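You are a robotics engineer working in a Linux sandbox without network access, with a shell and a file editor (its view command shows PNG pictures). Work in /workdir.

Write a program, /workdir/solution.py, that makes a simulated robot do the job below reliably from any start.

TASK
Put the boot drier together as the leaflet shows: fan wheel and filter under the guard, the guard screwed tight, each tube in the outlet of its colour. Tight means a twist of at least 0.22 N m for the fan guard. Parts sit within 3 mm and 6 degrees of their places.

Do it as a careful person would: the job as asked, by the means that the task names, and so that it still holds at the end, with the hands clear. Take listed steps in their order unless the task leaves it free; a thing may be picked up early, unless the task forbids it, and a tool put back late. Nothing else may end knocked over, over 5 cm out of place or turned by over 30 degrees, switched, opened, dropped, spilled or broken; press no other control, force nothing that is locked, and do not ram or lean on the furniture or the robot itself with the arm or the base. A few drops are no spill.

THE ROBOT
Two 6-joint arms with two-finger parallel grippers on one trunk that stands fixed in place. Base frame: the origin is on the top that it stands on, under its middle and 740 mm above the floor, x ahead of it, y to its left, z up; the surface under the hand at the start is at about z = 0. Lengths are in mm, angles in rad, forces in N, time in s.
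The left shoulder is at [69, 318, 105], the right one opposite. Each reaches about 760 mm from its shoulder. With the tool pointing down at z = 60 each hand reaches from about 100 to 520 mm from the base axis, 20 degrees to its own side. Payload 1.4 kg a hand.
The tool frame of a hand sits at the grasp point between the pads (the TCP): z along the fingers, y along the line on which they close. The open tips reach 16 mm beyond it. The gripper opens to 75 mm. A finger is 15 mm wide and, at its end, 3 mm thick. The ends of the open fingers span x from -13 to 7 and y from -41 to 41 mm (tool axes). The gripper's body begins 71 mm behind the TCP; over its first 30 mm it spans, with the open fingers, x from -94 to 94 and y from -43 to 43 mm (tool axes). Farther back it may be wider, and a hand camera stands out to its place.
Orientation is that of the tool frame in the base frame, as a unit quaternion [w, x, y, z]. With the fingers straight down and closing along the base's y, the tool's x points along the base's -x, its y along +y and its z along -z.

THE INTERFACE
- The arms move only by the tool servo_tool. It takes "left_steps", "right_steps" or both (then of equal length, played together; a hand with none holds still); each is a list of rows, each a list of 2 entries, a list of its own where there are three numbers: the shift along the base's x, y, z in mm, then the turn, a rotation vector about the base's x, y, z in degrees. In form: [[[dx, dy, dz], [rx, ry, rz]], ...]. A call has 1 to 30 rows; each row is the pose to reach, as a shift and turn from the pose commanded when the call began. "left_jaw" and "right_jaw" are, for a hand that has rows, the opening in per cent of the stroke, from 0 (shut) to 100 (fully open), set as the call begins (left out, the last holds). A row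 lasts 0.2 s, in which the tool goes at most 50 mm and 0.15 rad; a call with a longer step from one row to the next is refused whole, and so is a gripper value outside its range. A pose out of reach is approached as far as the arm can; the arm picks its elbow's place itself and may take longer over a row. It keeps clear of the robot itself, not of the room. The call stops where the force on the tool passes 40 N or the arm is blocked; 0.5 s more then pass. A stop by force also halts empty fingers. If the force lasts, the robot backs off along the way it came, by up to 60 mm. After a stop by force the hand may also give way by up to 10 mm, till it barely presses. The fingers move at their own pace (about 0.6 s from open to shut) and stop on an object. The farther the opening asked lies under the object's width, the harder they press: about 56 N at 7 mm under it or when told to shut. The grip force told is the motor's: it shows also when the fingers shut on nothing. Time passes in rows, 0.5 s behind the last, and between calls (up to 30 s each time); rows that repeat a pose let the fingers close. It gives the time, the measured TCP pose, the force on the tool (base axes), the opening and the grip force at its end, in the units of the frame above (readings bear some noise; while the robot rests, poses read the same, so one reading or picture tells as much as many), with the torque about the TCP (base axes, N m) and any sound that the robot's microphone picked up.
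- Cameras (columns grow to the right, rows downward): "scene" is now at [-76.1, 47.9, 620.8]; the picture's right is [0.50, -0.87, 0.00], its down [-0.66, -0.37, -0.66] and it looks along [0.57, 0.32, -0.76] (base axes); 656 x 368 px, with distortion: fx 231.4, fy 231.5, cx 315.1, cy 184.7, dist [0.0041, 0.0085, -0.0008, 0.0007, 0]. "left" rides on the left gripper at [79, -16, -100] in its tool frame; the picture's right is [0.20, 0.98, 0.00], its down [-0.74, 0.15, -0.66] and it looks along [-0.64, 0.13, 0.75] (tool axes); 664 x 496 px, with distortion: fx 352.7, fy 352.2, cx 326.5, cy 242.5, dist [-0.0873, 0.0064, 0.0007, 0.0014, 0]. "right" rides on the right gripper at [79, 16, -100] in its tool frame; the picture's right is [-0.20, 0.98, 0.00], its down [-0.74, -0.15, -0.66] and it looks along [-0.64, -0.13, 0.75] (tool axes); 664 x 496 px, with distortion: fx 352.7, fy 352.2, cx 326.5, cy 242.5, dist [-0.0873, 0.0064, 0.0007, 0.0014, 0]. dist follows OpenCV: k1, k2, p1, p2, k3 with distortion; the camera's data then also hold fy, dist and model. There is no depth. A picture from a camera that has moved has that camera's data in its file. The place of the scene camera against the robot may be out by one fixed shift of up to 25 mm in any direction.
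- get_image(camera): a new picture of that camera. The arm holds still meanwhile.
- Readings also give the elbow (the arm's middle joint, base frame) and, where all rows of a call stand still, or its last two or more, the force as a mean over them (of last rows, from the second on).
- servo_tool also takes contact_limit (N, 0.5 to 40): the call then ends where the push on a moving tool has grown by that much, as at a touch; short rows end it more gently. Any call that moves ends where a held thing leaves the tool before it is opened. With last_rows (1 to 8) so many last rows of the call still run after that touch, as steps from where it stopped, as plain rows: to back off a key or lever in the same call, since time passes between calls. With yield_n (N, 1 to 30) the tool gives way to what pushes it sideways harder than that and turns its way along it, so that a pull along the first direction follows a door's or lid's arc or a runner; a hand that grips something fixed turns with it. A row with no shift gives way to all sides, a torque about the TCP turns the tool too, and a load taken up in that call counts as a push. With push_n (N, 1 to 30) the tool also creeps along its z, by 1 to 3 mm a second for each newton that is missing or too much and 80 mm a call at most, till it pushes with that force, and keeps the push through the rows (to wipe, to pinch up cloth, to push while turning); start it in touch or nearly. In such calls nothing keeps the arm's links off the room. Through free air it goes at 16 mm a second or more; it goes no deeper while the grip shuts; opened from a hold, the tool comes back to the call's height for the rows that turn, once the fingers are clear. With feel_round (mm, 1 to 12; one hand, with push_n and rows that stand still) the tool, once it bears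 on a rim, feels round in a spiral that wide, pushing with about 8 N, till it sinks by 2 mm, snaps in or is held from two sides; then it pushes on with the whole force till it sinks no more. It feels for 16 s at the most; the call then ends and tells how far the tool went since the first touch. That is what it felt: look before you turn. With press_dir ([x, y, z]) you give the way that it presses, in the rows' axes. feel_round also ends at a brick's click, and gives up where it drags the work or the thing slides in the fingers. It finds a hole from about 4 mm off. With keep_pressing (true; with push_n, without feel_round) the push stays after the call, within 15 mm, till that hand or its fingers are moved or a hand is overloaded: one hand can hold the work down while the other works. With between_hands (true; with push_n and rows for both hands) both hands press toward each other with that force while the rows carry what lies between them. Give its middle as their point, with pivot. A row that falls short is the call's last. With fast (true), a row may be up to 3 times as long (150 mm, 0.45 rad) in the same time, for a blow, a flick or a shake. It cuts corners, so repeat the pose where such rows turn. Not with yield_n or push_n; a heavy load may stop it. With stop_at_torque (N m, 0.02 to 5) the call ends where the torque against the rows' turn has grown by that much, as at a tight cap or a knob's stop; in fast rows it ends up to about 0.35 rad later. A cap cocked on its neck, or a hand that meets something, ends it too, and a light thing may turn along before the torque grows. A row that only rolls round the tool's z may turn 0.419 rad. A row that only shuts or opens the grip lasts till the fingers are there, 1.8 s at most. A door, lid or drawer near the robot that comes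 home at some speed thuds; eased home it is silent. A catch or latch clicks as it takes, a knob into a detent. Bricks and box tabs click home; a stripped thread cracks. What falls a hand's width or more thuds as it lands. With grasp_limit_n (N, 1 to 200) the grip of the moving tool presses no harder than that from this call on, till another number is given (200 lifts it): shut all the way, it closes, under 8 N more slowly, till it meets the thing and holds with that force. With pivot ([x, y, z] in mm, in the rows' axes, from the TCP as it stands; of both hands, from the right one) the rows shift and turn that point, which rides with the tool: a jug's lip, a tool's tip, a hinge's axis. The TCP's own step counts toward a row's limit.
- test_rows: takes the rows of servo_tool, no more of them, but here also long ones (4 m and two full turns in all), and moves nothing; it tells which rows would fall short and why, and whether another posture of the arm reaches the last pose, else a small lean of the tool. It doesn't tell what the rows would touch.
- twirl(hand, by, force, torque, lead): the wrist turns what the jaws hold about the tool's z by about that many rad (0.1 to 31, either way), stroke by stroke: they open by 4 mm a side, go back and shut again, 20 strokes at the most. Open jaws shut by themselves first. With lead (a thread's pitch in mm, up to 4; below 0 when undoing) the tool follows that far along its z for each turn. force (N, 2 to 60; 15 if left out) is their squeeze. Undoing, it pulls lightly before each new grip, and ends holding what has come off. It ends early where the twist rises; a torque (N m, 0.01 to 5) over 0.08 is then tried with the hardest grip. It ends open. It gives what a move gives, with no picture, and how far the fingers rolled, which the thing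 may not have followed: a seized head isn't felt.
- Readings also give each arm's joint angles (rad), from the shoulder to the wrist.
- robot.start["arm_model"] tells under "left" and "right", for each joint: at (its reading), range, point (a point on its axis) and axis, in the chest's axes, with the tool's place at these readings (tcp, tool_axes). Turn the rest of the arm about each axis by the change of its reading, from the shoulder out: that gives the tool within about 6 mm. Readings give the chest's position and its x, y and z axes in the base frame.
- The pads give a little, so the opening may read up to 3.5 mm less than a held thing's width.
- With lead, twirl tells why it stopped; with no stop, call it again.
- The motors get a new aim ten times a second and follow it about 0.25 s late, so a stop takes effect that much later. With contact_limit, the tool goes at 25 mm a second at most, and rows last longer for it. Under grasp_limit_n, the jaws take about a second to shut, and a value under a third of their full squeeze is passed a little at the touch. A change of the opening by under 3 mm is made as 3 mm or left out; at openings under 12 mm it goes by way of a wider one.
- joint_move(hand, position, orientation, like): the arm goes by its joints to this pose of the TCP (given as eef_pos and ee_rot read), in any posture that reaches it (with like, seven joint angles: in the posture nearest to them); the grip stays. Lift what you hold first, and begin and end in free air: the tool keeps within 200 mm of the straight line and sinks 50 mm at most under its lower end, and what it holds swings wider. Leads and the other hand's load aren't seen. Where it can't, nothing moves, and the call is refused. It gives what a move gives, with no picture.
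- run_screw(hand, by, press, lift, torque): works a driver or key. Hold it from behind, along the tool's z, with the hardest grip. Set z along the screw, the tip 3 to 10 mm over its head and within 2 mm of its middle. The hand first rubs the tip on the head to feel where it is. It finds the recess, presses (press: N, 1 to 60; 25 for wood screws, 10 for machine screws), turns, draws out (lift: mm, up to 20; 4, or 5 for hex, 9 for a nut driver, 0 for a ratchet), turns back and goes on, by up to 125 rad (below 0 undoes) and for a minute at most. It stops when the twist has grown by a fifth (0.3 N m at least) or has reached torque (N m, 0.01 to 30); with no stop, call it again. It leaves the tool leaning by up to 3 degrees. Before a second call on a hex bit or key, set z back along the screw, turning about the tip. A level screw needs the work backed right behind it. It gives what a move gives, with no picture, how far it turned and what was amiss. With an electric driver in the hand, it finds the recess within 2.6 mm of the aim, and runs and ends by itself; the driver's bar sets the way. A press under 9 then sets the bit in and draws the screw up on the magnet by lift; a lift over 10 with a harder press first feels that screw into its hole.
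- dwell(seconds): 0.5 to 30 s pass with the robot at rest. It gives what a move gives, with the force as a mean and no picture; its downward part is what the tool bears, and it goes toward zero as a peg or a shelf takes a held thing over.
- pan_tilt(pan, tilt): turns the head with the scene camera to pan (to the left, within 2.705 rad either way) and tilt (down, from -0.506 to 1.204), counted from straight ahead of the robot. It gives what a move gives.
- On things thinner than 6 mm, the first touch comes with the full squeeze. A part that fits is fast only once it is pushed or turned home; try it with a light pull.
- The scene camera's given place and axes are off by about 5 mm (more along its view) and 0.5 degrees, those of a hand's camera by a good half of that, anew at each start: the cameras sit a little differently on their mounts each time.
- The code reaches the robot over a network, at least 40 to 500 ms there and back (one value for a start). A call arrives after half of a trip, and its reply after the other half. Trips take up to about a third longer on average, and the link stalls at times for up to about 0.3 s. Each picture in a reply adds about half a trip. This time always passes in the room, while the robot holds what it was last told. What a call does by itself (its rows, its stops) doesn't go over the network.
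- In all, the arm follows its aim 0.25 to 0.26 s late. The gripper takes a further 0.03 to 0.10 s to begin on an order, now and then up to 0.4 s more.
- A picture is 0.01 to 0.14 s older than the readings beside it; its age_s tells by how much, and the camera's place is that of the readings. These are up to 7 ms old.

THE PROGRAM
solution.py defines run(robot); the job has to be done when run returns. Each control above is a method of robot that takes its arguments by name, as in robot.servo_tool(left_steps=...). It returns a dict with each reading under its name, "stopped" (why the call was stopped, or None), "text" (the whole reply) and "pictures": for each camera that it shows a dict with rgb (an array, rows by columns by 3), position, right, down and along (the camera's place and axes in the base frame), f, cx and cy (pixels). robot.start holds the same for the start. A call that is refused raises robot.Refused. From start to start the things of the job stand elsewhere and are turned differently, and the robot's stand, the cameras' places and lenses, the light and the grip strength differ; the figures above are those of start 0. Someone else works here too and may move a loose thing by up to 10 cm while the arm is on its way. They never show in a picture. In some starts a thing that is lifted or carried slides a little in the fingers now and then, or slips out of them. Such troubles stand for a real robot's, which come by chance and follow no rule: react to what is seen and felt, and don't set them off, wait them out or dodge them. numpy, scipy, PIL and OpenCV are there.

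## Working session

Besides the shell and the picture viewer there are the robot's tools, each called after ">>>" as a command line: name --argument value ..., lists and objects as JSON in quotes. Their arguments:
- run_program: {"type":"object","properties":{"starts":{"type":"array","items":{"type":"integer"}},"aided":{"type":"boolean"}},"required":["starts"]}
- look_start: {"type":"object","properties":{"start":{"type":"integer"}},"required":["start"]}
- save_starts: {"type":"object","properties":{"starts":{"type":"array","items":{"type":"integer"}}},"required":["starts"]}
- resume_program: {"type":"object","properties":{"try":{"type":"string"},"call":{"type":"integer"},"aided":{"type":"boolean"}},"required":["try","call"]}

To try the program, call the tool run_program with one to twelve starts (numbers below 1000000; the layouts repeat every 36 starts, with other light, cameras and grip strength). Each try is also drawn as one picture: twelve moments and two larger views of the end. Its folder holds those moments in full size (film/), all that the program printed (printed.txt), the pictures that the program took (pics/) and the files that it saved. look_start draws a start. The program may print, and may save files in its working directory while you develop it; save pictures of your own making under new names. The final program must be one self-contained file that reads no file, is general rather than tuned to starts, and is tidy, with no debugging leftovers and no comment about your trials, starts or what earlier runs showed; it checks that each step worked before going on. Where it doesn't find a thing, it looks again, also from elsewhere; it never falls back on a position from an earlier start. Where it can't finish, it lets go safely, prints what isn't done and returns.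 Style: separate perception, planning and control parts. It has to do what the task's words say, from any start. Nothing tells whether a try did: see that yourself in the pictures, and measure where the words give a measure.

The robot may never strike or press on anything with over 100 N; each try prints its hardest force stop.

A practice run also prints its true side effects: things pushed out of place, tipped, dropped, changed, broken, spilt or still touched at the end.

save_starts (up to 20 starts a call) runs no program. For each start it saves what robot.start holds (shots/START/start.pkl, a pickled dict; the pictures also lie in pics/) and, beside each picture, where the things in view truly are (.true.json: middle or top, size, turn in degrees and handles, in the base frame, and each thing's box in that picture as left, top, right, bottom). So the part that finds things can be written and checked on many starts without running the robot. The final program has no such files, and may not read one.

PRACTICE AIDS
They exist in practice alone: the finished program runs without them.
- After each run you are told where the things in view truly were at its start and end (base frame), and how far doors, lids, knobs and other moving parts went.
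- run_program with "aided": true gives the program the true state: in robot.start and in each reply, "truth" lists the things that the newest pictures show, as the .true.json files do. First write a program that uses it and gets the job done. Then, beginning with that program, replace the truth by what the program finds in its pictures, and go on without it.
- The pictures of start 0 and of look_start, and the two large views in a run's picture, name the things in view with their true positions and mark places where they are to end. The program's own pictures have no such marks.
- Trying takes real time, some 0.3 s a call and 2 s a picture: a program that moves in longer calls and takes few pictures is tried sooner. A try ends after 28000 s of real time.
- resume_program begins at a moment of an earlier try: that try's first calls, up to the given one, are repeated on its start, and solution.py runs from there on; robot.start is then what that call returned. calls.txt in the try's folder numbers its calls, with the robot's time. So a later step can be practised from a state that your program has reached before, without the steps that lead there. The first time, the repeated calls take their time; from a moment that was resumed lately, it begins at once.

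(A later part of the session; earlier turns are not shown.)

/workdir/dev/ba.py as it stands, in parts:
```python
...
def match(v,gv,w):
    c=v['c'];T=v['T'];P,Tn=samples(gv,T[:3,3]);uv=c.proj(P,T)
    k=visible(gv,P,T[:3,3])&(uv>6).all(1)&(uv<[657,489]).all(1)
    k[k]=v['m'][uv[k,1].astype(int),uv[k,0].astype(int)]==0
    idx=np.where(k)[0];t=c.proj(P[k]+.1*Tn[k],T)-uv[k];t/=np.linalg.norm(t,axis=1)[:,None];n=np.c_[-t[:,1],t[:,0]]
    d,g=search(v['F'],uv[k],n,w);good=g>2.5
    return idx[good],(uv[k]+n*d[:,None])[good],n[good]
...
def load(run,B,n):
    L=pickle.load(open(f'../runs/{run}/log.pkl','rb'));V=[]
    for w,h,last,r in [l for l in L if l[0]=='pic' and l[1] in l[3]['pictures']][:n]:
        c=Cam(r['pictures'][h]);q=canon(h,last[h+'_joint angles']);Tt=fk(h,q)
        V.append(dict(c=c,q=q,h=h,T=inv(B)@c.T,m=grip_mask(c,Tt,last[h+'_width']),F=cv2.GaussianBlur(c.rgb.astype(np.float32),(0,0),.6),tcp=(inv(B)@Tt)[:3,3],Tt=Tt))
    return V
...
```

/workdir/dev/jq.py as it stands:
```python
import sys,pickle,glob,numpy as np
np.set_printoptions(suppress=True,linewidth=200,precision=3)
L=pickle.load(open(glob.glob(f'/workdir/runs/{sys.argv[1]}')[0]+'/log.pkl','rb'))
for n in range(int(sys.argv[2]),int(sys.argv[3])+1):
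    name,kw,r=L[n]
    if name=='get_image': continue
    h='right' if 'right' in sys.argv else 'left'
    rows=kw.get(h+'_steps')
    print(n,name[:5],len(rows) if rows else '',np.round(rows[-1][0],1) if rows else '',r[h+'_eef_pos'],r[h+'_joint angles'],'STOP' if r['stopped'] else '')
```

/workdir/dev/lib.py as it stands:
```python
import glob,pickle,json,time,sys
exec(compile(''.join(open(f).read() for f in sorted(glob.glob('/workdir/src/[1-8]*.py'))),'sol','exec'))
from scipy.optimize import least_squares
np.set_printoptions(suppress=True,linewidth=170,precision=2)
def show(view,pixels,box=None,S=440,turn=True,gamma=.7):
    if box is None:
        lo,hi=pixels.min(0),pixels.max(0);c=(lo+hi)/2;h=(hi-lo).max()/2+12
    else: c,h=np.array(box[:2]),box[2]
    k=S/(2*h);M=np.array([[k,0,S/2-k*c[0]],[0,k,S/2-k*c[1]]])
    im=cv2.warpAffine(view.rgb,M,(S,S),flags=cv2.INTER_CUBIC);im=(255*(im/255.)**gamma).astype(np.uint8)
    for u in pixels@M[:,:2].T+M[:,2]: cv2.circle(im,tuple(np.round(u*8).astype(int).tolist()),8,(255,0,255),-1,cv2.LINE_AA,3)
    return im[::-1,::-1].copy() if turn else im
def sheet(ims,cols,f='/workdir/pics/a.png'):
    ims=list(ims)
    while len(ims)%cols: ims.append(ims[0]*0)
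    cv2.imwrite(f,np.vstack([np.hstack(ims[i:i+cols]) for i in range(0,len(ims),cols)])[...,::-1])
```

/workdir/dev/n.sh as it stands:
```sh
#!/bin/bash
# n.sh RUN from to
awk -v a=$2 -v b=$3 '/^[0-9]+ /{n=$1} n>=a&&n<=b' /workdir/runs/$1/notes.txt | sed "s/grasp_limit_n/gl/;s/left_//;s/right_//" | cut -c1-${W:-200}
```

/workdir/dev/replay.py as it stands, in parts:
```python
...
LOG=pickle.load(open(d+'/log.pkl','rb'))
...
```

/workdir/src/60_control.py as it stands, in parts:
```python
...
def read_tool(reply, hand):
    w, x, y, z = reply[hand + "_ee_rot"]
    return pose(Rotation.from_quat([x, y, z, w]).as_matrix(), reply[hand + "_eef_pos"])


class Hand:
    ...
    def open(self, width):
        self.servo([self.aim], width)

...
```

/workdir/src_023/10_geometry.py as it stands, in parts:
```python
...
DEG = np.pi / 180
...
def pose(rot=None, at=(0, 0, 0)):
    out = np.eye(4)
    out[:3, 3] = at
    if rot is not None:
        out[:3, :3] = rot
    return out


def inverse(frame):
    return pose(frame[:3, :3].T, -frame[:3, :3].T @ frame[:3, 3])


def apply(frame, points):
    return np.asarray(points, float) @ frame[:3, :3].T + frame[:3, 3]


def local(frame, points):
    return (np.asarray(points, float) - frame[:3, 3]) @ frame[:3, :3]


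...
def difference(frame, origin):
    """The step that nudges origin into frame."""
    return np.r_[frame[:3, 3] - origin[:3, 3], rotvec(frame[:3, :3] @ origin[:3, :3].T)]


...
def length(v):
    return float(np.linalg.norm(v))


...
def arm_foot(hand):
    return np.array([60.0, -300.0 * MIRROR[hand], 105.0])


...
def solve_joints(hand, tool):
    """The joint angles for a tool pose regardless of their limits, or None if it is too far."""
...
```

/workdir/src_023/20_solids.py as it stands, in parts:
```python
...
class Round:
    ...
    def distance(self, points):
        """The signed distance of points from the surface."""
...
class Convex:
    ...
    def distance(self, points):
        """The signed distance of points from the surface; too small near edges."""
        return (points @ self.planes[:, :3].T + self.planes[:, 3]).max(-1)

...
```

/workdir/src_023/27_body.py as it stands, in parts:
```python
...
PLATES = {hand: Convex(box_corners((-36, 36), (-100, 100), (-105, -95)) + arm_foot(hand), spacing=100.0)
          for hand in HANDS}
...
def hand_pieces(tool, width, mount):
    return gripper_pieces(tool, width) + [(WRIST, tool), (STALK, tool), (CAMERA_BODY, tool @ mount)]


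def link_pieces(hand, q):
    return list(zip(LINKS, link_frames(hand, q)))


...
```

```bash
cd /workdir && python dev/jq.py 024_start157 250 266; W=420 dev/n.sh 024_start90 352 352;  dev/n.sh 024_start90 357 372; python dev/replay.py 024_start157 251 255 266 290; cp pics/a.png pics/b.png;  python dev/replay.py 024_start100 279 283 291 311
```

```text
250 dwell   [732.9, 440.0, 133.6] [-0.206, 0.869, 0.0, 1.044, -0.026, 1.585, 0.058] 
252 servo 2 [ 10.7   6.  -11.3] [744.3, 445.5, 120.1] [-0.209, 0.946, 0.0, 0.953, -0.007, 1.587, 0.058] 
253 servo 5 [ 18.3   5.1 -19.9] [762.9, 451.3, 98.4] [-0.211, 1.08, 0.0, 0.787, 0.023, 1.587, 0.058] 
254 dwell   [762.9, 451.3, 98.8] [-0.211, 1.079, 0.0, 0.787, 0.023, 1.587, 0.058] 
256 servo 3 [4.  0.7 0.2] [766.7, 452.1, 99.3] [-0.211, 1.108, 0.0, 0.728, 0.052, 1.59, 0.058] 
257 servo 3 [-0.5  1.3 -1.2] [766.9, 453.2, 99.4] [-0.213, 1.11, 0.0, 0.724, 0.054, 1.588, 0.058] 
258 servo 4 [-0.6  0.6 -1.2] [765.6, 453.0, 90.9] [-0.213, 1.115, 0.0, 0.738, 0.049, 1.588, 0.058] 
259 servo 4 [0.4 0.7 3.2] [765.7, 453.4, 95.6] [-0.213, 1.112, 0.0, 0.726, 0.059, 1.588, 0.058] 
260 servo 3 [0.3 0.5 0.9] [766.0, 453.7, 98.7] [-0.213, 1.11, 0.0, 0.723, 0.063, 1.588, 0.058] 
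261 servo 1 [0. 0. 0.] [766.4, 455.3, 100.3] [-0.216, 1.121, 0.0, 0.691, 0.087, 1.587, 0.059] 
262 servo 24 [ 0.7 -1.7 25.1] [766.0, 454.5, 124.4] [-0.216, 1.129, 0.0, 0.578, 0.194, 1.587, 0.061] 
263 dwell   [766.0, 454.5, 124.5] [-0.215, 1.129, 0.0, 0.578, 0.194, 1.587, 0.061] 
265 dwell   [766.0, 454.5, 124.5] [-0.216, 1.129, 0.0, 0.578, 0.194, 1.587, 0.061] 
352 servo 2r [ -4.5  -3.7 -27.4] {'contact_limit': 20} t 564.30 p [126.5, 206.4, 71.5] F [1.0, 0.6, 0.8] Tz 0.00 w 50.40 g 0.00 left hand out of reach, approached as far as the arm can: row 1 (row 1: the arm would meet the robot's body; short by 8.0 mm and 0.0 rad)
357 servo 5r [ -2.6  -2.5 -15.4]  t 568.00 p [126.5, 206.4, 71.4] F [0.4, 0.4, 0.5] Tz -0.02 w 50.40 g 0.10 left hand out of reach, approached as far as the arm can: row 1 (row 1: the arm would meet t
358 servo 5r [ -2.6  -2.5 -15.4]  t 568.80 p [126.5, 206.4, 71.4] F [1.4, 0.1, 0.5] Tz -0.03 w 50.40 g 0.10 left hand out of reach, approached as far as the arm can: row 1 (row 1: the arm would meet t
359 servo 5r [ -2.6  -2.5 -15.4]  t 569.50 p [126.5, 206.4, 71.4] F [1.2, 0.3, 0.4] Tz -0.03 w 50.40 g 0.10 left hand out of reach, approached as far as the arm can: row 1 (row 1: the arm would meet t
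360 servo 5r [ -2.6  -2.5 -15.4]  t 570.30 p [126.5, 206.4, 71.4] F [0.9, 0.9, 0.1] Tz -0.03 w 50.40 g 0.10 left hand out of reach, approached as far as the arm can: row 1 (row 1: the arm would meet t
361 servo 1r [0. 0. 0.] {'gl': 40, 'jaw': 0.0} t 572.50 p [126.9, 205.9, 70.9] F [-0.2, -0.4, -0.2] Tz 0.02 w 20.20 g 34.60 
!! MISHAP the fingers missed the glove nozzle
362 servo 1r [ 0.4 -0.5 -0.5]  t 573.30 p [126.5, 205.9, 70.8] F [0.6, -0.4, 0.3] Tz 0.00 w 20.20 g 34.30 
363 servo 1r [0. 0. 0.] {'jaw': 40.27} t 574.20 p [126.6, 206.1, 70.6] F [0.2, -0.2, 0.4] Tz 0.01 w 30.10 g 0.00 
364 servo 5r [-0.   0.3 24.7]  t 575.80 p [127.4, 206.1, 92.5] F [-1.0, 0.2, -1.8] Tz 0.03 w 30.10 g 0.10 
365 servo 13r [35.9 43.7 36.4] {'jaw': 100.0} t 579.10 p [163.3, 248.2, 130.2] F [-0.6, 2.4, -3.5] Tz -0.03 w 74.80 g 0.00 
367 pic left
    cam [ 1.6 -0.5 -0.4] [-0.1  0.2 -0.1] blba:2.2 glno:1.5[-1.5  0.  -0. ] bono:1.7 fagu:2.1
== glove nozzle cost 2.11 tilt 20.00 h 52.58
368 servo 23r [-44.4 -53.  -33.1] {'jaw': 61.33} t 589.90 p [119.9, 197.5, 97.2] F [0.6, -1.0, 0.8] Tz -0.02 w 46.80 g 0.00 
370 pic left
    cam [-0.  -0.  -0.8] [ 0.2 -0.   0.1] glno:1.7 bono:1.6 gltu:1.6
371 servo 1r [  2.7  -0.3 -10.3]  t 592.10 p [121.2, 196.8, 88.1] F [-1.6, -0.3, 0.8] Tz 0.05 w 46.80 g 0.20 
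372 servo 2r [  4.4   2.7 -27.5] {'contact_limit': 20} t 593.80 p [124.8, 198.9, 60.5] F [-0.5, -1.6, 1.4] Tz 0.02 w 46.80 g 0.10 
calls 291 mishaps {}
calls 312 mishaps {}
```

View /workdir/pics/b.png

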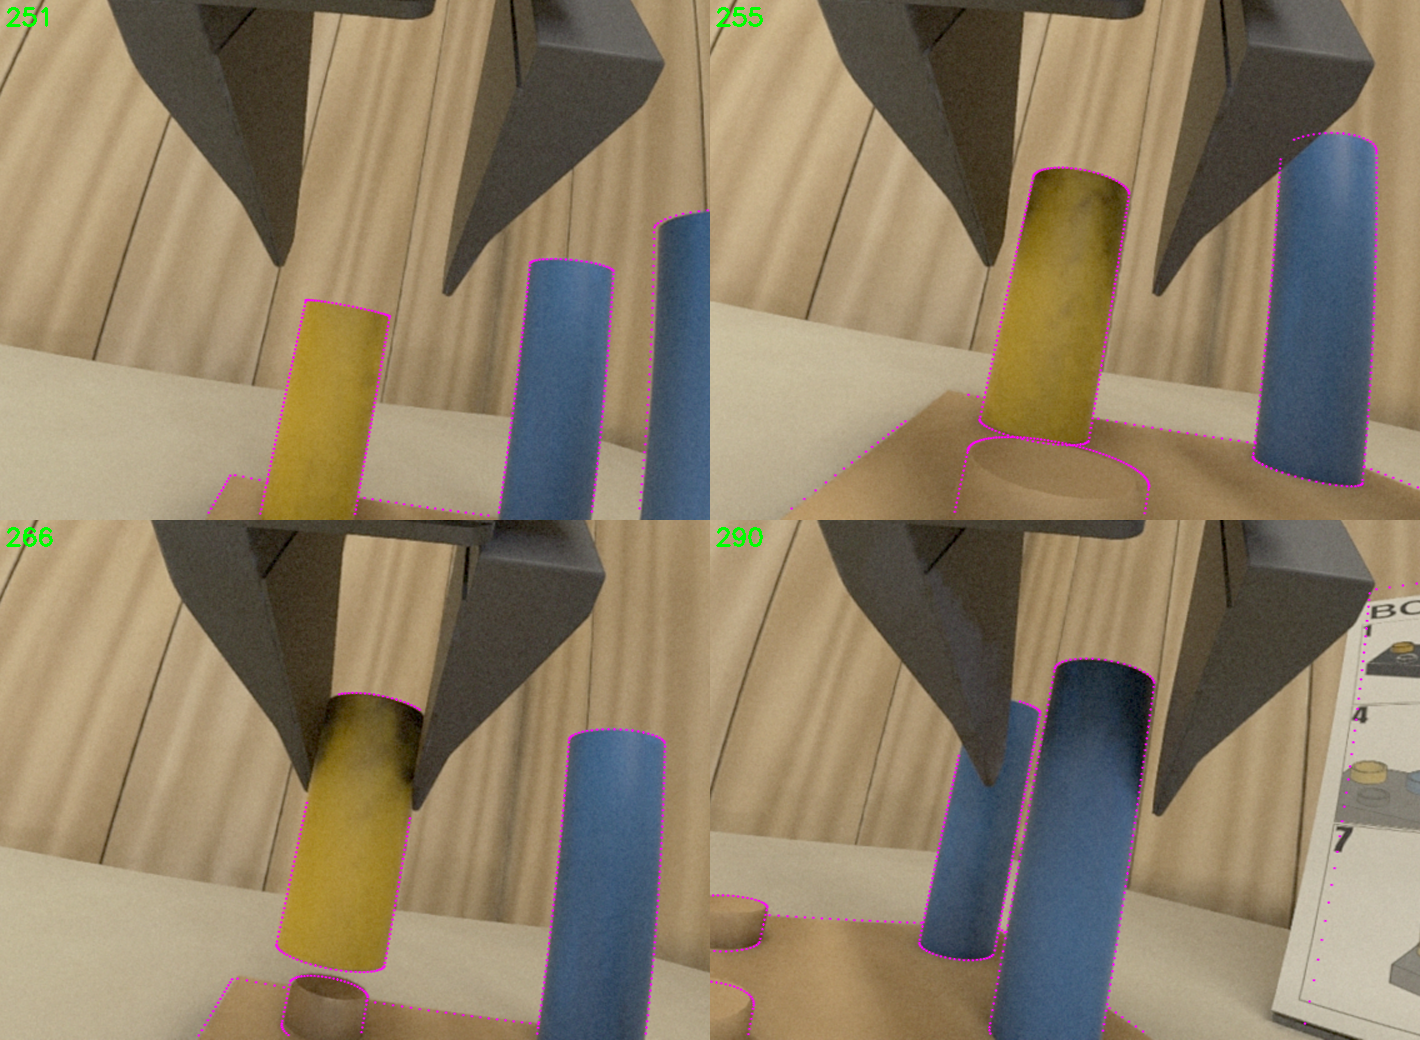

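View /workdir/pics/a.png

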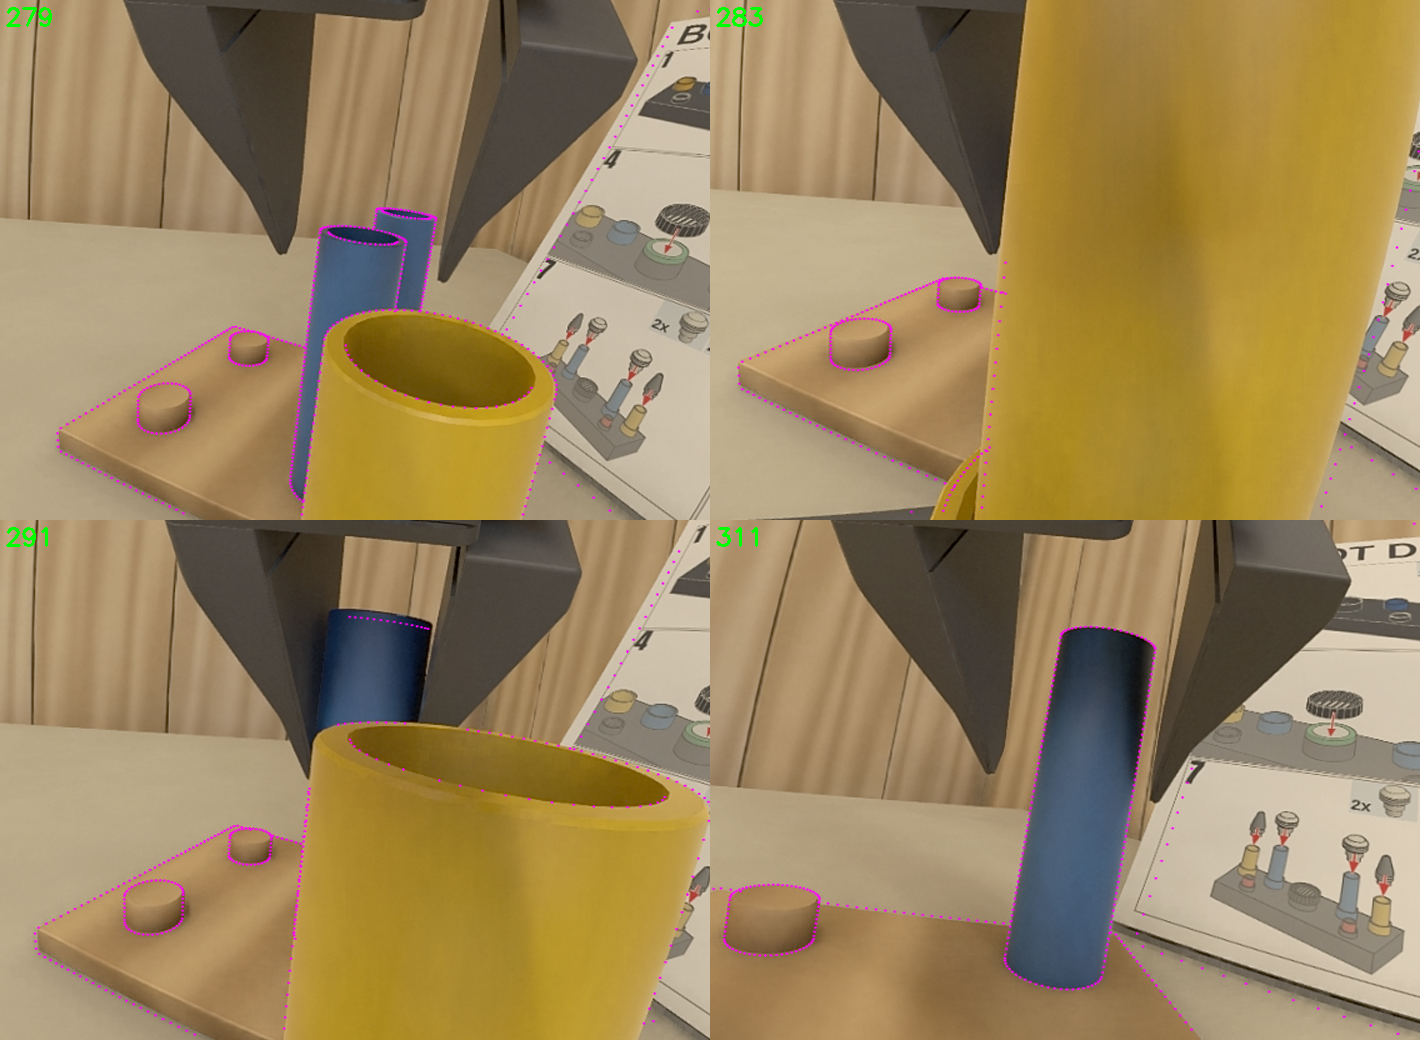

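```bash
cd /workdir && cat dev/mv.py; python - <<'E'
import pickle,numpy as np
for run,a,b in (('024_start157',248,295),('023_start121',328,356)):
    L=pickle.load(open(f'runs/{run}/log.pkl','rb'));prev=None
    for n in range(a,b):
        T=[(t['name'][:6],t['centre'],t['tilt'],t['yaw']) for t in L[n][2].get('truth',[]) if t['name'] in('tube board','boot tube') and t['centre'][0]>700]
        if T!=prev: print(n,T)
        prev=T
E
sed -n 1,179p src/20_solids.py | grep -n "def \|class " 
```

```text
"""mv.py RUN [name]: when a thing truly moved."""
import sys,pickle,glob,numpy as np
L=pickle.load(open(glob.glob(f'/workdir/runs/{sys.argv[1]}')[0]+'/log.pkl','rb'));nm=(sys.argv[2:] or ['blower base'])[0];last=None
for n,(k,kw,r) in enumerate(L):
    t=sorted((t['centre'],t['yaw'] if nm=='blower base' else t['tilt']) for t in r.get('truth',[]) if t['name']==nm)
    if t and (last is None or any(min(np.abs(np.r_[a[0],a[1]]-np.r_[b[0],b[1]]).max() for b in last)>2.5 for a in t)): print(n,t);last=t
248 [('boot t', [808.0, 371.0, 60.0], 0, -155.0), ('boot t', [744.0, 342.0, 60.0], 0, -155.0), ('tube b', [759.0, 393.0, 11.0], 0, -155.0)]
262 [('boot t', [807.0, 372.0, 60.0], 0, -154.0), ('boot t', [744.0, 341.0, 60.0], 0, -154.0), ('tube b', [758.0, 393.0, 11.0], 0, -154.0)]
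268 [('boot t', [807.0, 372.0, 60.0], 0, -154.0), ('boot t', [744.0, 341.0, 60.0], 0, -154.0)]
270 [('boot t', [744.0, 341.0, 60.0], 0, -154.0)]
281 [('boot t', [807.0, 372.0, 60.0], 0, -154.0), ('boot t', [744.0, 341.0, 60.0], 0, -154.0)]
282 [('boot t', [807.0, 372.0, 60.0], 0, -154.0), ('boot t', [744.0, 341.0, 60.0], 0, -154.0), ('tube b', [758.0, 393.0, 11.0], 0, -154.0)]
328 [('tube b', [759.0, 393.0, 11.0], 0, -155.0)]
330 [('boot t', [808.0, 372.0, 60.0], 0, -155.0), ('tube b', [759.0, 393.0, 11.0], 0, -155.0)]
6:class Round:
15:    def __init__(self, section, colour=None, marks=(), plain=()):
30:    def _distance_table(self):
47:    def _skin(self, spacing=4.5):
58:    def distance(self, points):
67:    def hides(self, points, eye):
80:    def outline(self, eye, spacing):
108:class Convex:
111:    def __init__(self, corners, colour=None, spacing=12.0, front=None):
128:    def _skin(self, hull, spacing):
137:    def distance(self, points):
141:    def hides(self, points, eye):
149:    def outline(self, eye, spacing):
160:def spread(total, spacing):
166:def compass(angles):
170:def box_corners(xs, ys, zs, bevel=0.0):
176:def sleeve(inner, outer, low, high, colour=None):
```

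```bash
cd /workdir && cat >> dev/replay.py <<'E'
if 'cams' in args:
    for n,v,pcs in _SHOTS:
        if n in want:
            d=difference(v.frame,v.told);h=A.fitter.hand.name;q=np.delete(LOG[n-1][2][h+'_joint angles'],2)
            print(n,v.told[:3,3],d[:3],d[3:]/DEG,np.array2string(q,precision=2),np.array2string(solve_joints(h,v.told@inverse(A.fitter.hand.arm.told_mount)),precision=2))
    print(np.array2string(A.fitter.hand.arm.errors.reshape(5,6),precision=3))
E
python dev/replay.py 024_start157 225 229 251 255 266 284 290 cams; python dev/replay.py 023_start121 263 267 274 330 336 350 354 360 cams
```

```text
calls 291 mishaps {}
251 [620.8 393.2  90.9] [ 12.   -3.3 -18. ] [0.8 8.1 0.8] [-0.21  0.87  1.04 -0.03  1.58  0.06] [ 0.21  0.87  1.05 -0.03 -0.01 -0.06]
255 [651.1 403.7  56.1] [  9.6  -3.5 -19.3] [0.8 7.9 0.5] [-0.21  1.08  0.79  0.02  1.59  0.06] [ 0.21  1.08  0.79  0.02 -0.01 -0.06]
266 [653.8 406.2  83.5] [  0.3  -3.3 -22.1] [ 0.9  7.9 -0.4] [-0.22  1.13  0.58  0.19  1.59  0.06] [ 0.22  1.13  0.58  0.19 -0.01 -0.06]
284 [587.2 373.7 100.3] [ 13.9  -4.3 -15.4] [1.2 7.8 0.4] [-0.17  0.81  1.06  0.15  1.17 -0.2 ] [0.17 0.81 1.06 0.16 0.4  0.2 ]
290 [610.5 367.6  82.1] [ 13.7  -1.6 -13.9] [1.4 8.2 0.8] [-0.16  0.9   0.99  0.09  1.2  -0.18] [0.16 0.9  0.99 0.09 0.37 0.18]
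[[ -0.003  -0.013  -0.001   0.143  -0.036   0.024]
 [  0.      0.001   0.      0.001   0.003   0.   ]
 [ -0.112   0.354  -1.101   0.004   0.001  -0.   ]
 [ 32.329  -3.608 -12.457   0.006  -0.01   -0.005]
 [  0.366   2.891   1.053   0.005   0.008   0.003]]
calls 361 mishaps {'ped in row 18 (left hand): the force on the to': 1, 'glove tube stays on the rim': 1, 'ped in row 2 (left hand): the force on the too': 2, 'ped in row 4 (left hand): the force on the too': 1}
263 [634.5 393.6 105.1] [  9.3  -5.4 -21.3] [0.3 8.6 0.1] [-0.2   0.9   0.95 -0.    1.59  0.06] [ 0.2   0.9   0.94 -0.   -0.02 -0.06]
267 [657.2 404.1  78.6] [  8.   -5.9 -20.4] [ 0.2  8.6 -0. ] [-0.21  1.04  0.8  -0.02  1.59  0.06] [ 0.21  1.04  0.8  -0.02 -0.02 -0.06]
274 [659.4 406.5  92.7] [  9.6  -5.6 -21.7] [0.3 8.5 0.1] [-0.21  1.03  0.78 -0.01  1.59  0.06] [ 0.21  1.03  0.77 -0.01 -0.02 -0.06]
330 [651.6 347.1  97.4] [ 11.5  -6.1 -22. ] [ 1.1  8.4 -0.1] [-0.12  0.92  0.96 -0.1   1.51  0.02] [ 0.12  0.93  0.96 -0.1   0.06 -0.02]
336 [679.3 352.9  72.8] [  3.4  -7.6 -22.2] [ 1.   8.7 -0.1] [-0.12  1.12  0.69 -0.03  1.51  0.02] [ 0.12  1.13  0.68 -0.02  0.06 -0.02]
350 [663.3 351.5  91.7] [  9.4  -6.6 -23.6] [0.9 8.3 0.1] [-0.12  0.92  1.04 -0.28  1.51  0.02] [ 0.12  0.92  1.04 -0.28  0.06 -0.02]
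354 [684.  353.3  70.9] [  9.3  -6.6 -22.5] [ 0.9  8.4 -0. ] [-0.12  1.05  0.88 -0.26  1.51  0.02] [ 0.12  1.05  0.88 -0.26  0.06 -0.02]
360 [683.9 353.6  83.5] [  9.4  -6.7 -22.5] [ 0.9  8.4 -0. ] [-0.12  1.05  0.82 -0.19  1.51  0.02] [ 0.12  1.05  0.82 -0.19  0.06 -0.02]
[[ -0.008  -0.008   0.008   0.147  -0.031   0.021]
 [  0.      0.001  -0.003   0.006   0.007   0.   ]
 [ -0.349   0.876  -0.662   0.001   0.001  -0.   ]
 [ 30.007   0.216 -11.863   0.006  -0.008  -0.018]
 [ -3.68   -0.26    1.584  -0.      0.001  -0.001]]
```

```bash
cd /workdir/dev && cat > /tmp/t.py <<'E'
from lib import *
class R: pass
import lib;lib.note=lambda *a:None
for d in sorted(glob.glob('../runs/0[12][0-9]_start*')):
    try: L=pickle.load(open(d+'/log.pkl','rb'))
    except Exception: continue
    if len(L)<200 or d<'../runs/019': continue
    st=L[0][2];h='left' if any('left_steps' in kw for _,kw,_ in L) else 'right'
    p=st['pictures'][h];tool=pose(np.array(st["arm_model"][h]["tool_axes"]).T, st[h + "_eef_pos"])
    mount=inverse(tool)@pose(np.array([p['right'],p['down'],p['along']]).T,p['position'])
    def own(tool,width):
        q=solve_joints(h,tool);out=[]
        for (solid,frame),nm in zip(hand_pieces(tool,width,mount),'palm tip tip root root wrist stalk cam'.split()):
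            for (s2,f2),n2 in zip(link_pieces(h,q)[:2]+[(PLATES[h],pose())],('l0','l1','plate')):
                out.append((round(float(s2.distance(local(f2,apply(frame,solid.cloud))).min()-(2 if nm=='cam' else 12)),1),nm,n2))
        return sorted(out)[:2]
    least=[]
    for n,(k,kw,r) in enumerate(L):
        if k!='servo_tool' or 'refused' in r: continue
        t=read_tool(r,h)
        if length((t[:3,3]-arm_foot(h))[:2])>230: continue
        o=own(t,r[h+'_width'])
        if "robot's body" in r['text']: print('  BODY',d[8:],n,o,solve_joints(h,t),r['text'].split("robot's body")[1][:30].strip())
        else: least.append((o[0],n))
    if least and min(least)[0][0]<8: print(d[8:],min(least))
E
PYTHONPATH=. python /tmp/t.py | awk '!s[$1 $2 $4 $5]++'
```

```text
Traceback (most recent call last):
  File "/tmp/t.py", line 1, in <module>
    from lib import *
  File "/workdir/dev/lib.py", line 2, in <module>
    exec(compile(''.join(open(f).read() for f in sorted(glob.glob('/workdir/src/[1-8]*.py'))),'sol','exec'))
    ~~~~^^^^^^^^^^^^^^^^^^^^^^^^^^^^^^^^^^^^^^^^^^^^^^^^^^^^^^^^^^^^^^^^^^^^^^^^^^^^^^^^^^^^^^^^^^^^^^^^^^^^
  File "sol", line 10, in <module>
    im=cv2.warpAffine(view.rgb,M,(S,S),flags=cv2.INTER_CUBIC);im=(255*(im/255.)**gamma).astype(np.uint8)
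    ^^^^^^
ModuleNotFoundError: No module named 'cv2'
```

```bash
cd /workdir/dev && cp /tmp/t.py own.py && python own.py | awk '!s[$1 $2 $4 $5]++'
```

```text
019_start27 ((2.3, 'stalk', 'l0'), 175)
020_start25 ((7.7, 'stalk', 'l0'), 25)
020_start4 ((4.4, 'cam', 'l0'), 20)
020_start8 ((4.3, 'stalk', 'l1'), 177)
021_start42 ((4.9, 'cam', 'l0'), 18)
021_start43 ((1.9, 'stalk', 'l0'), 992)
021_start44 ((3.9, 'cam', 'l1'), 176)
021_start46 ((3.3, 'stalk', 'l0'), 233)
021_start47 ((7.4, 'cam', 'l0'), 172)
021_start60 ((6.4, 'palm', 'l1'), 299)
021_start66 ((-1.2, 'stalk', 'l0'), 171)
021_start70 ((4.8, 'root', 'l0'), 222)
023_start36 ((4.0, 'cam', 'l0'), 80)
023_start38 ((4.1, 'cam', 'l1'), 359)
023_start43 ((4.1, 'stalk', 'l0'), 199)
023_start48 ((3.3, 'cam', 'l0'), 205)
023_start61 ((7.2, 'stalk', 'l0'), 36)
023_start63 ((2.1, 'stalk', 'l0'), 210)
023_start70 ((4.6, 'root', 'l0'), 266)
024_start100 ((5.4, 'cam', 'l1'), 212)
024_start81 ((3.6, 'cam', 'l0'), 368)
024_start87 ((4.7, 'cam', 'l1'), 213)
024_start89 ((7.6, 'cam', 'l0'), 330)
  BODY 024_start90 352 [(3.3, 'root', 'l1'), (3.6, 'root', 'l0')] [-0.83 -0.5   2.4   1.38  0.34  1.63] ; short by 8.0 mm and 0.0 rad)
  BODY 024_start90 356 [(3.2, 'root', 'l1'), (3.6, 'root', 'l0')] [-0.83 -0.5   2.4   1.38  0.34  1.63] ; short by 5.0 mm and 0.0 rad)
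024_start90 ((3.3, 'cam', 'l0'), 81)
024_start92 ((6.9, 'cam', 'l1'), 178)
```

```bash
cd /workdir && cat > dev/slip.py <<'E'
import glob,re,sys,numpy as np
for d in sorted(glob.glob('/workdir/runs/'+sys.argv[1]+'_start*')):
    try: L=open(d+'/notes.txt').read().split('\n')
    except Exception: continue
    out=[];k=0;name='';moved=False
    for l in L:
        m=re.match(r'(\d+) ',l)
        if m: n=m[1]
        if l.startswith('=='): k=0;name=l[3:12]
        if l.startswith('  sw') or l.startswith('!!'): k=-99
        if l.startswith('    held'):
            k+=1;v=np.array([float(x) for x in re.findall(r'-?\d+\.\d*',l)])
            if k>1 and (np.linalg.norm(v[:3])>2.5 or np.linalg.norm(v[3:5])>5 or 'False' in l): out.append(f"{n}:{name}{v.round(0).astype(int).tolist()}")
    if out: print(d[14:],*out)
E
python dev/slip.py "02[0-9]"
```

```text
021_start42 339:boot nozz[2, 0, -2, -1, 4, 0]
021_start62 220:glove tub[1, 0, 4, 0, -3, 0]
021_start66 233:boot tube[3, 0, 1, -1, 2, -1]
023_start38 434:boot nozz[-3, 0, 0, 0, -4, 0]
023_start61 318:boot tube[2, 0, 0, 0, 2, 0]
024_start86 237:glove tub[2, 0, 5, -1, -4, 0]
024_start92 244:glove tub[3, 0, 2, 0, 1, 0]
```

```bash
cd /workdir && dev/n.sh 024_start86 229 243 | grep -v slack; dev/n.sh 021_start62 212 224 | grep -v slack; grep -l "leaves\|left the\|slipped" runs/0*/notes.txt
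```

```text
229 pic left
    cam [-0.7  0.6 -0.8] [-0.  -0.1  0.1] gltu:1.5 gltu:1.7 botu:1.6 botu:1.8
230 servo 3r [ 1.8 -0.2 -0.3]  t 375.70 p [583.5, 540.6, 58.4] F [-2.9, -1.5, -0.7] Tz -0.05 w 47.60 g 0.20 
231 servo 1r [0. 0. 0.] {'gl': 40, 'jaw': 0.0} t 377.20 p [584.5, 541.1, 57.6] F [1.6, 0.7, 0.6] Tz 0.03 w 27.80 g 36.90 
232 servo 5r [-0.1  0.5 24.5]  t 379.40 p [582.5, 540.4, 76.3] F [0.6, 0.0, -0.1] Tz 0.04 w 27.80 g 31.30 
234 pic left
    held True [ 0.9 -0.  -1.1] [0.  2.5 0. ]
    cam [ 0.3  0.  -0.2] [-0. -0.  0.] botu:1.8 botu:1.8
235 servo 17r [ -32.6 -229.2   39.3]  t 385.40 p [550.4, 312.2, 116.4] F [2.3, 0.5, 0.8] Tz -0.03 w 27.80 g 31.30 
237 pic left
    held True [ 2.1 -0.   4.6] [-0.8 -4.1 -0.5]
    cam [ 1.6 -0.1  0.9] [-0.1  0.3  0.2] blba:2.1 gltu:1.6 botu:1.7 botu:1.8 chpo:1.8
238 servo 2r [1.8 0.4 1. ]  t 388.40 p [552.8, 311.8, 122.2] F [-0.5, 0.1, -0.3] Tz -0.01 w 27.80 g 31.70 
240 pic left
    held True [-1.6  0.3  1.6] [ 0.  -0.1  0.1]
    cam [ 0.4 -1.   0.4] [ 0.   0.1 -0. ] blba:1.9 gltu:1.6 botu:1.8 botu:1.8 chpo:1.8
241 servo 3r [-1.5  0.6 -0.9]  t 391.60 p [551.5, 312.6, 119.3] F [0.5, 0.5, 0.8] Tz 0.00 w 27.80 g 31.20 
  entry 8.00 [-0.9 -0.   0.5] 22.91
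242 servo 22r [ -9.7  -0.4 -21.7]  t 396.70 p [548.2, 311.4, 100.2] F [-3.3, 1.1, -2.1] Tz -0.01 w 27.80 g 31.20 
  sw 4.91
243 servo 10r [ 4.5  0.3 -7.8]  t 399.40 p [549.2, 312.6, 95.6] F [-2.3, 1.1, 0.2] Tz -0.02 w 27.80 g 31.70 
  pr 0.59 T[-2.2  1.3  0.3] 1
212 pic left
    cam [-0.1 -0.1 -0.1] [-0.  -0.1 -0. ] gltu:1.7 botu:1.8 botu:1.8
213 servo 1r [ 0.2  0.2 -0.1]  t 341.50 p [672.5, 470.1, 71.1] F [-1.0, -1.0, -0.1] Tz -0.01 w 47.40 g 0.10 
214 servo 1r [ 0.   0.5 -3. ]  t 342.40 p [672.8, 470.1, 69.0] F [1.1, -0.1, 0.0] Tz 0.01 w 47.40 g 0.10 
215 servo 1r [-0.2  0.5 -1.5]  t 343.20 p [672.8, 470.8, 67.9] F [1.3, 1.1, 0.0] Tz 0.01 w 47.40 g 0.10 
216 servo 1r [0. 0. 0.] {'gl': 40, 'jaw': 0.0} t 344.80 p [672.0, 470.5, 64.7] F [-2.0, -0.7, -0.2] Tz 0.02 w 28.20 g 35.20 
217 servo 5r [-0.5 -1.5 26.4]  t 346.50 p [669.9, 469.3, 78.3] F [0.8, -0.3, -1.2] Tz 0.03 w 28.20 g 35.30 
218 pic left
    held True [ 0.3 -0.3 -0.5] [ 0.1  0.5 -0. ]
    cam [ 0.1  0.3 -0.5] [0.  0.1 0. ] botu:1.7 botu:1.8
219 servo 19r [-320.4 -358.2   38.3]  t 351.50 p [350.3, 114.8, 128.1] F [1.6, -0.8, 1.6] Tz 0.04 w 28.20 g 34.10 
220 pic left
    held True [1.4 0.  4. ] [-0.3 -2.7 -0.3]
    cam [ 1.1 -1.8  0.6] [0.2 0.2 0.2] blba:1.6 bono:1.6 bono:1.7 fagu:2.0 chpo:1.8
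221 servo 1r [-0.5  1.3 -2.4]  t 353.20 p [348.7, 115.1, 125.4] F [-0.4, -1.3, -0.3] Tz 0.07 w 28.20 g 34.10 
222 pic left
    held True [-0.1 -0.1  0.1] [ 0.2 -0.3  0. ]
    cam [-0.2  0.1  0.3] [ 0.   0.  -0.1] blba:1.6 bono:1.6 bono:1.7 fagu:2.0 chpo:1.8
  entry 8.00 [-0.8 -0.   0.6] 25.15
223 servo 22r [ -8.8   6.  -20. ]  t 359.10 p [346.7, 115.6, 112.5] F [2.6, -0.9, 1.1] Tz -0.01 w 28.20 g 34.50 
  sw 11.92
224 servo 12r [ 4.4 -2.9 -8.9]  t 362.20 p [347.3, 115.5, 102.0] F [-3.4, 1.0, 0.3] Tz 0.00 w 28.20 g 34.20 
  pr 1.49 T[0.4 2.1 0.3] 1
```

```bash
cd /workdir && cat src/20_solids.py | sed -n 1,107p; sed -n 158,179p src/20_solids.py; cat src/33_search.py
```

```text
# ======================================================================================
# Models: solids, the things of the job, and the robot's own body
# ======================================================================================


class Round:
    """A solid of revolution about z, given by its counter-clockwise section in (r, z).

    marks are circles (r, z) at which the colour changes; plain lists the faces of the
    section that do not have the solid's colour.
    """

    CELL = 0.25

    def __init__(self, section, colour=None, marks=(), plain=()):
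        self.section = np.array(section, float)
        self.colour, self.marks = colour, marks
        self.sides = np.roll(self.section, -1, 0) - self.section
        self.normals = unit(self.sides[:, ::-1] * [1, -1])
        self.radius, self.high = self.section.max(0)
        self.low = self.section[:, 1].min()
        self.middle = UP * (self.low + self.high) / 2
        self.extent = np.hypot(self.radius, (self.high - self.low) / 2)
        self.corners = np.vstack([compass(np.arange(10) * np.pi / 5) * r + UP * z
                                  for r, z in self.section if r > 0])
        self._table = self._distance_table()
        self.skin, self.skin_normals, faces = self._skin()
        self.painted = ~np.isin(faces, plain)

    def _distance_table(self):
        grid = np.stack(np.meshgrid(np.arange(0, self.radius + 1, self.CELL),
                                    np.arange(self.low - 1, self.high + 1, self.CELL),
                                    indexing="ij"), -1)
        nearest = np.full(grid.shape[:2], np.inf)
        inside = np.zeros(grid.shape[:2], bool)
        for start, side in zip(self.section, self.sides):
            if start[0] == 0 and side[0] == 0:
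                continue
            away = grid - start
            along = np.clip(away @ side / (side @ side), 0, 1)
            nearest = np.minimum(nearest, np.linalg.norm(away - along[..., None] * side, axis=-1))
            if side[1]:
                share = (away[..., 1] + 1e-4) / side[1]
                inside ^= (share >= 0) & (share < 1) & (away[..., 0] < share * side[0])
        return np.where(inside, -nearest, nearest)

    def _skin(self, spacing=4.5):
        points, normals, faces = [], [], []
        for face, (start, side, normal) in enumerate(zip(self.section, self.sides, self.normals)):
            for r, z in start + spread(length(side), spacing)[:, None] * side:
                if r > 0:
                    out = compass(2 * np.pi * spread(2 * np.pi * r, spacing))
                    points.append(out * r + UP * z)
                    normals.append(out * normal[0] + UP * normal[1])
                    faces += [face] * len(out)
        return np.vstack(points), np.vstack(normals), faces

    def distance(self, points):
        """The signed distance of points from the surface."""
        r, z = np.hypot(points[..., 0], points[..., 1]), points[..., 2]
        near_r, near_z = np.minimum(r, self.radius), np.clip(z, self.low, self.high)
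        inner = self._table[np.rint(near_r / self.CELL).astype(int),
                            np.rint((near_z - self.low + 1) / self.CELL).astype(int)]
        outer = np.hypot(r - near_r, z - near_z)
        return np.where(outer > 0, np.hypot(outer, np.maximum(inner, 0)), inner)

    def hides(self, points, eye):
        """Which points the solid hides from the eye."""
        way = unit(eye - points)
        along = ((self.middle - points) * way).sum(1)
        half = np.sqrt(np.maximum(self.extent ** 2 + along ** 2
                                  - ((self.middle - points) ** 2).sum(1), 0))
        start, end = np.maximum(along - half, 0), along + half
        hidden = end > start
        steps = np.linspace(start[hidden], end[hidden], int(self.extent * 1.5), axis=1)
        on_ray = points[hidden, None] + way[hidden, None] * steps[..., None]
        hidden[hidden] = (self.distance(on_ray) < -0.3).any(1)
        return hidden

    def outline(self, eye, spacing):
        """Points and tangents of the contours and colour marks as seen from the eye."""
        points, tangents = [np.empty((0, 3))], [np.empty((0, 3))]
        before = np.roll(self.normals, 1, 0)
        circles = [(corner, (a, b)) for corner, a, b in zip(self.section, before, self.normals)
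                   if corner[0] > 0 and a[0] * b[1] > a[1] * b[0]]
        for (r, z), faces in circles + [(mark, None) for mark in self.marks]:
            out = compass(2 * np.pi * spread(2 * np.pi * r, min(spacing, r / 2)))
            ring = out * r + UP * z
            keep = slice(None)
            if faces:
                a, b = (((out * n[0] + UP * n[1]) * (eye - ring)).sum(1) for n in faces)
                keep = a * b < 0
            points.append(ring[keep])
            tangents.append(out[keep][:, [1, 0, 2]] * [-1, 1, 0])
        eye_r, eye_angle = max(np.hypot(eye[0], eye[1]), 1e-6), np.arctan2(eye[1], eye[0])
        for start, side, normal in zip(self.section, self.sides, self.normals):
            if normal[0] > 0.05 and length(side) > spacing / 2:
                r, z = (start + spread(length(side), spacing)[:, None] * side).T
                cosine = (r - normal[1] * (eye[2] - z) / normal[0]) / eye_r
                keep = abs(cosine) < 1
                for sign in (-1, 1):
                    out = compass(eye_angle + sign * np.arccos(cosine[keep]))
                    points.append(out * r[keep, None] + UP * z[keep, None])
                    tangents.append(unit(out * side[0] + UP * side[1]))
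        return np.vstack(points), np.vstack(tangents)




def spread(total, spacing):
    """Even shares between 0 and 1 that lie about spacing apart on a stretch of total."""
    count = max(1, int(round(total / spacing)))
    return (np.arange(count) + 0.5) / count


def compass(angles):
    return np.stack([np.cos(angles), np.sin(angles), np.zeros_like(angles)], -1)


def box_corners(xs, ys, zs, bevel=0.0):
    corners = np.array(list(itertools.product(xs, ys, zs)), float)
    inward = np.sign(corners.mean(0) - corners) * bevel
    return np.vstack([corners + inward * (1 - axis) for axis in np.eye(3)]) if bevel else corners


def sleeve(inner, outer, low, high, colour=None):
    return Round([(inner, low), (outer, low), (outer, high), (inner, high)], colour)



# ======================================================================================
# Perception: finding things anywhere in a picture
# ======================================================================================


class Patch:
    """A body of one colour: points just under its skin, and the corners of its hull."""

    BEARINGS = compass(np.arange(12) * np.pi / 6)[:, :2]

    def __init__(self, pieces):
        skin = np.vstack([np.c_[solid.skin + at, solid.skin_normals][solid.painted]
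                          for solid, at in pieces])
        skin = np.random.default_rng(0).permutation(skin)[:120]
        corners = np.vstack([solid.corners + at for solid, at in pieces])
        self.colour = pieces[0][0].colour
        self.points, self.normals = skin[:, :3] - skin[:, 3:], skin[:, 3:]
        self.hull = corners[ConvexHull(corners).vertices]
        self.middle = (self.points.min(0) + self.points.max(0)) / 2

    def presence(self, view, frames, count=None):
        """How well the colour shows where the body would be; hidden parts count a little."""
        eyes = ((view.frame[:3, 3] - frames[:, None, :3, 3]) @ frames[:, :3, :3])[:, 0]
        facing = np.maximum(unit(eyes - self.middle) @ self.normals[:count].T, 0)
        pixels = view.project(placed(frames, self.points[:count]))
        like = np.where(view.shows(pixels), sample(view.likeness(self.colour), pixels), 0.2)
        return (like * facing).sum(1) / (facing.sum(1) + 0.1)

    def overspill(self, view, frames):
        """How well the colour shows just outside the body."""
        pixels = view.project(placed(frames, self.hull))
        outermost = (pixels @ self.BEARINGS.T).argmax(1)
        corners = np.take_along_axis(pixels, outermost[..., None], 1) + 2 * self.BEARINGS
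        corners += 0.04 * (corners - corners.mean(1, keepdims=True))
        sides = np.roll(corners, 1, 1) - corners
        ring = np.hstack([corners + share * sides for share in spread(4, 1)])
        weight = np.tile(np.linalg.norm(sides, axis=2), 4)
        like = view.shows(ring) * sample(view.likeness(self.colour), ring)
        return (like * weight).sum(1) / weight.sum(1)


class Pattern:
    """The patches of colour by which a kind of thing, with what it carries, is recognised."""

    def __init__(self, kind, cargo=()):
        self.kind = kind
        if kind is BASE:
            self.patches = [Patch([piece]) for piece in kind.pieces if piece[0].colour]
        else:
            self.patches = [Patch([piece for piece in kind.pieces if piece[0].colour])]
        self.patches += [Patch([(item.pieces[0][0], at)]) for item, at in cargo]

    def merit(self, view, frames):
        return np.mean([patch.presence(view, frames) - patch.overspill(view, frames)
                        for patch in self.patches], axis=0)

    def search(self, view, rests, near, within, count=3):
        """The likeliest poses as (merit, frame); each is one of the rests, shifted level."""
        frames = self._seeds(view, np.array(rests))
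        frames = frames[np.linalg.norm(frames[:, :2, 3] - near[:2], axis=1) < within]
        if not len(frames):
            return []
        frames = thinned(frames, 30000)
        rough = sum(patch.presence(view, frames, 24) for patch in self.patches)
        frames = frames[np.argsort(-rough)[:2500]]
        frames = frames[np.argsort(-self.merit(view, frames))]
        found = []
        while len(frames) and len(found) < count:
            found.append(self._climb(view, frames[0]))
            middles = placed(frames, self.patches[0].middle[None])[:, 0]
            frames = frames[np.linalg.norm(middles - middles[0], axis=1) > 25]
        return sorted(found, key=lambda find: -find[0])

    def _seeds(self, view, rests):
        """Poses that put one of the patches on a blob of its colour."""
        cell, seeds = max(4.0, self.kind.radius / 12), [np.empty((0, 4, 4))]
        for patch in self.patches[1:] or self.patches:
            blobs = np.uint8((view.likeness(patch.colour) > 0.5) & (view.covered == 0))
            for contour in cv2.findContours(blobs, cv2.RETR_EXTERNAL, cv2.CHAIN_APPROX_SIMPLE)[0]:
                cv2.fillPoly(blobs, [cv2.convexHull(contour) if patch.colour in HUES else contour], 1)
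            if blobs.any():
                middles = placed(rests, patch.middle[None])[:, 0]
                spots = view.on_level(thinned(np.argwhere(blobs)[:, ::-1], 20000), middles[0, 2])[:, :2]
                spots = np.unique(np.rint(spots[abs(spots).max(1) < 1200] / cell), axis=0) * cell
                frames = np.tile(rests, (len(spots), 1, 1, 1))
                frames[..., :2, 3] += spots[:, None] - middles[:, :2]
                seeds.append(frames.reshape(-1, 4, 4))
        return np.vstack(seeds)

    def _climb(self, view, frame):
        moves = np.array(list(itertools.product((0, -1, 1), repeat=3)))
        step = max(4.0, self.kind.radius / 12)
        while step > 0.9:
            middle = apply(frame, self.patches[0].middle)
            frames = np.array([pose(rot_z(turn / self.kind.extent), middle + (x, y, 0))
                               @ shifted(frame, -middle) for x, y, turn in moves * step])
            merits = self.merit(view, frames)
            frame = frames[merits.argmax()]
            if merits.max() < merits[0] + 1e-3:
                step /= 2
        return float(merits.max()), frame


def turned(frame, degrees=range(0, 360, 10)):
    """The frame turned about the vertical by each of some angles."""
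    return [pose(rot_z(angle * DEG)) @ frame for angle in degrees]


def placed(frames, points):
    """The same points in each of many frames."""
    return points @ frames[:, :3, :3].transpose(0, 2, 1) + frames[:, None, :3, 3]
```

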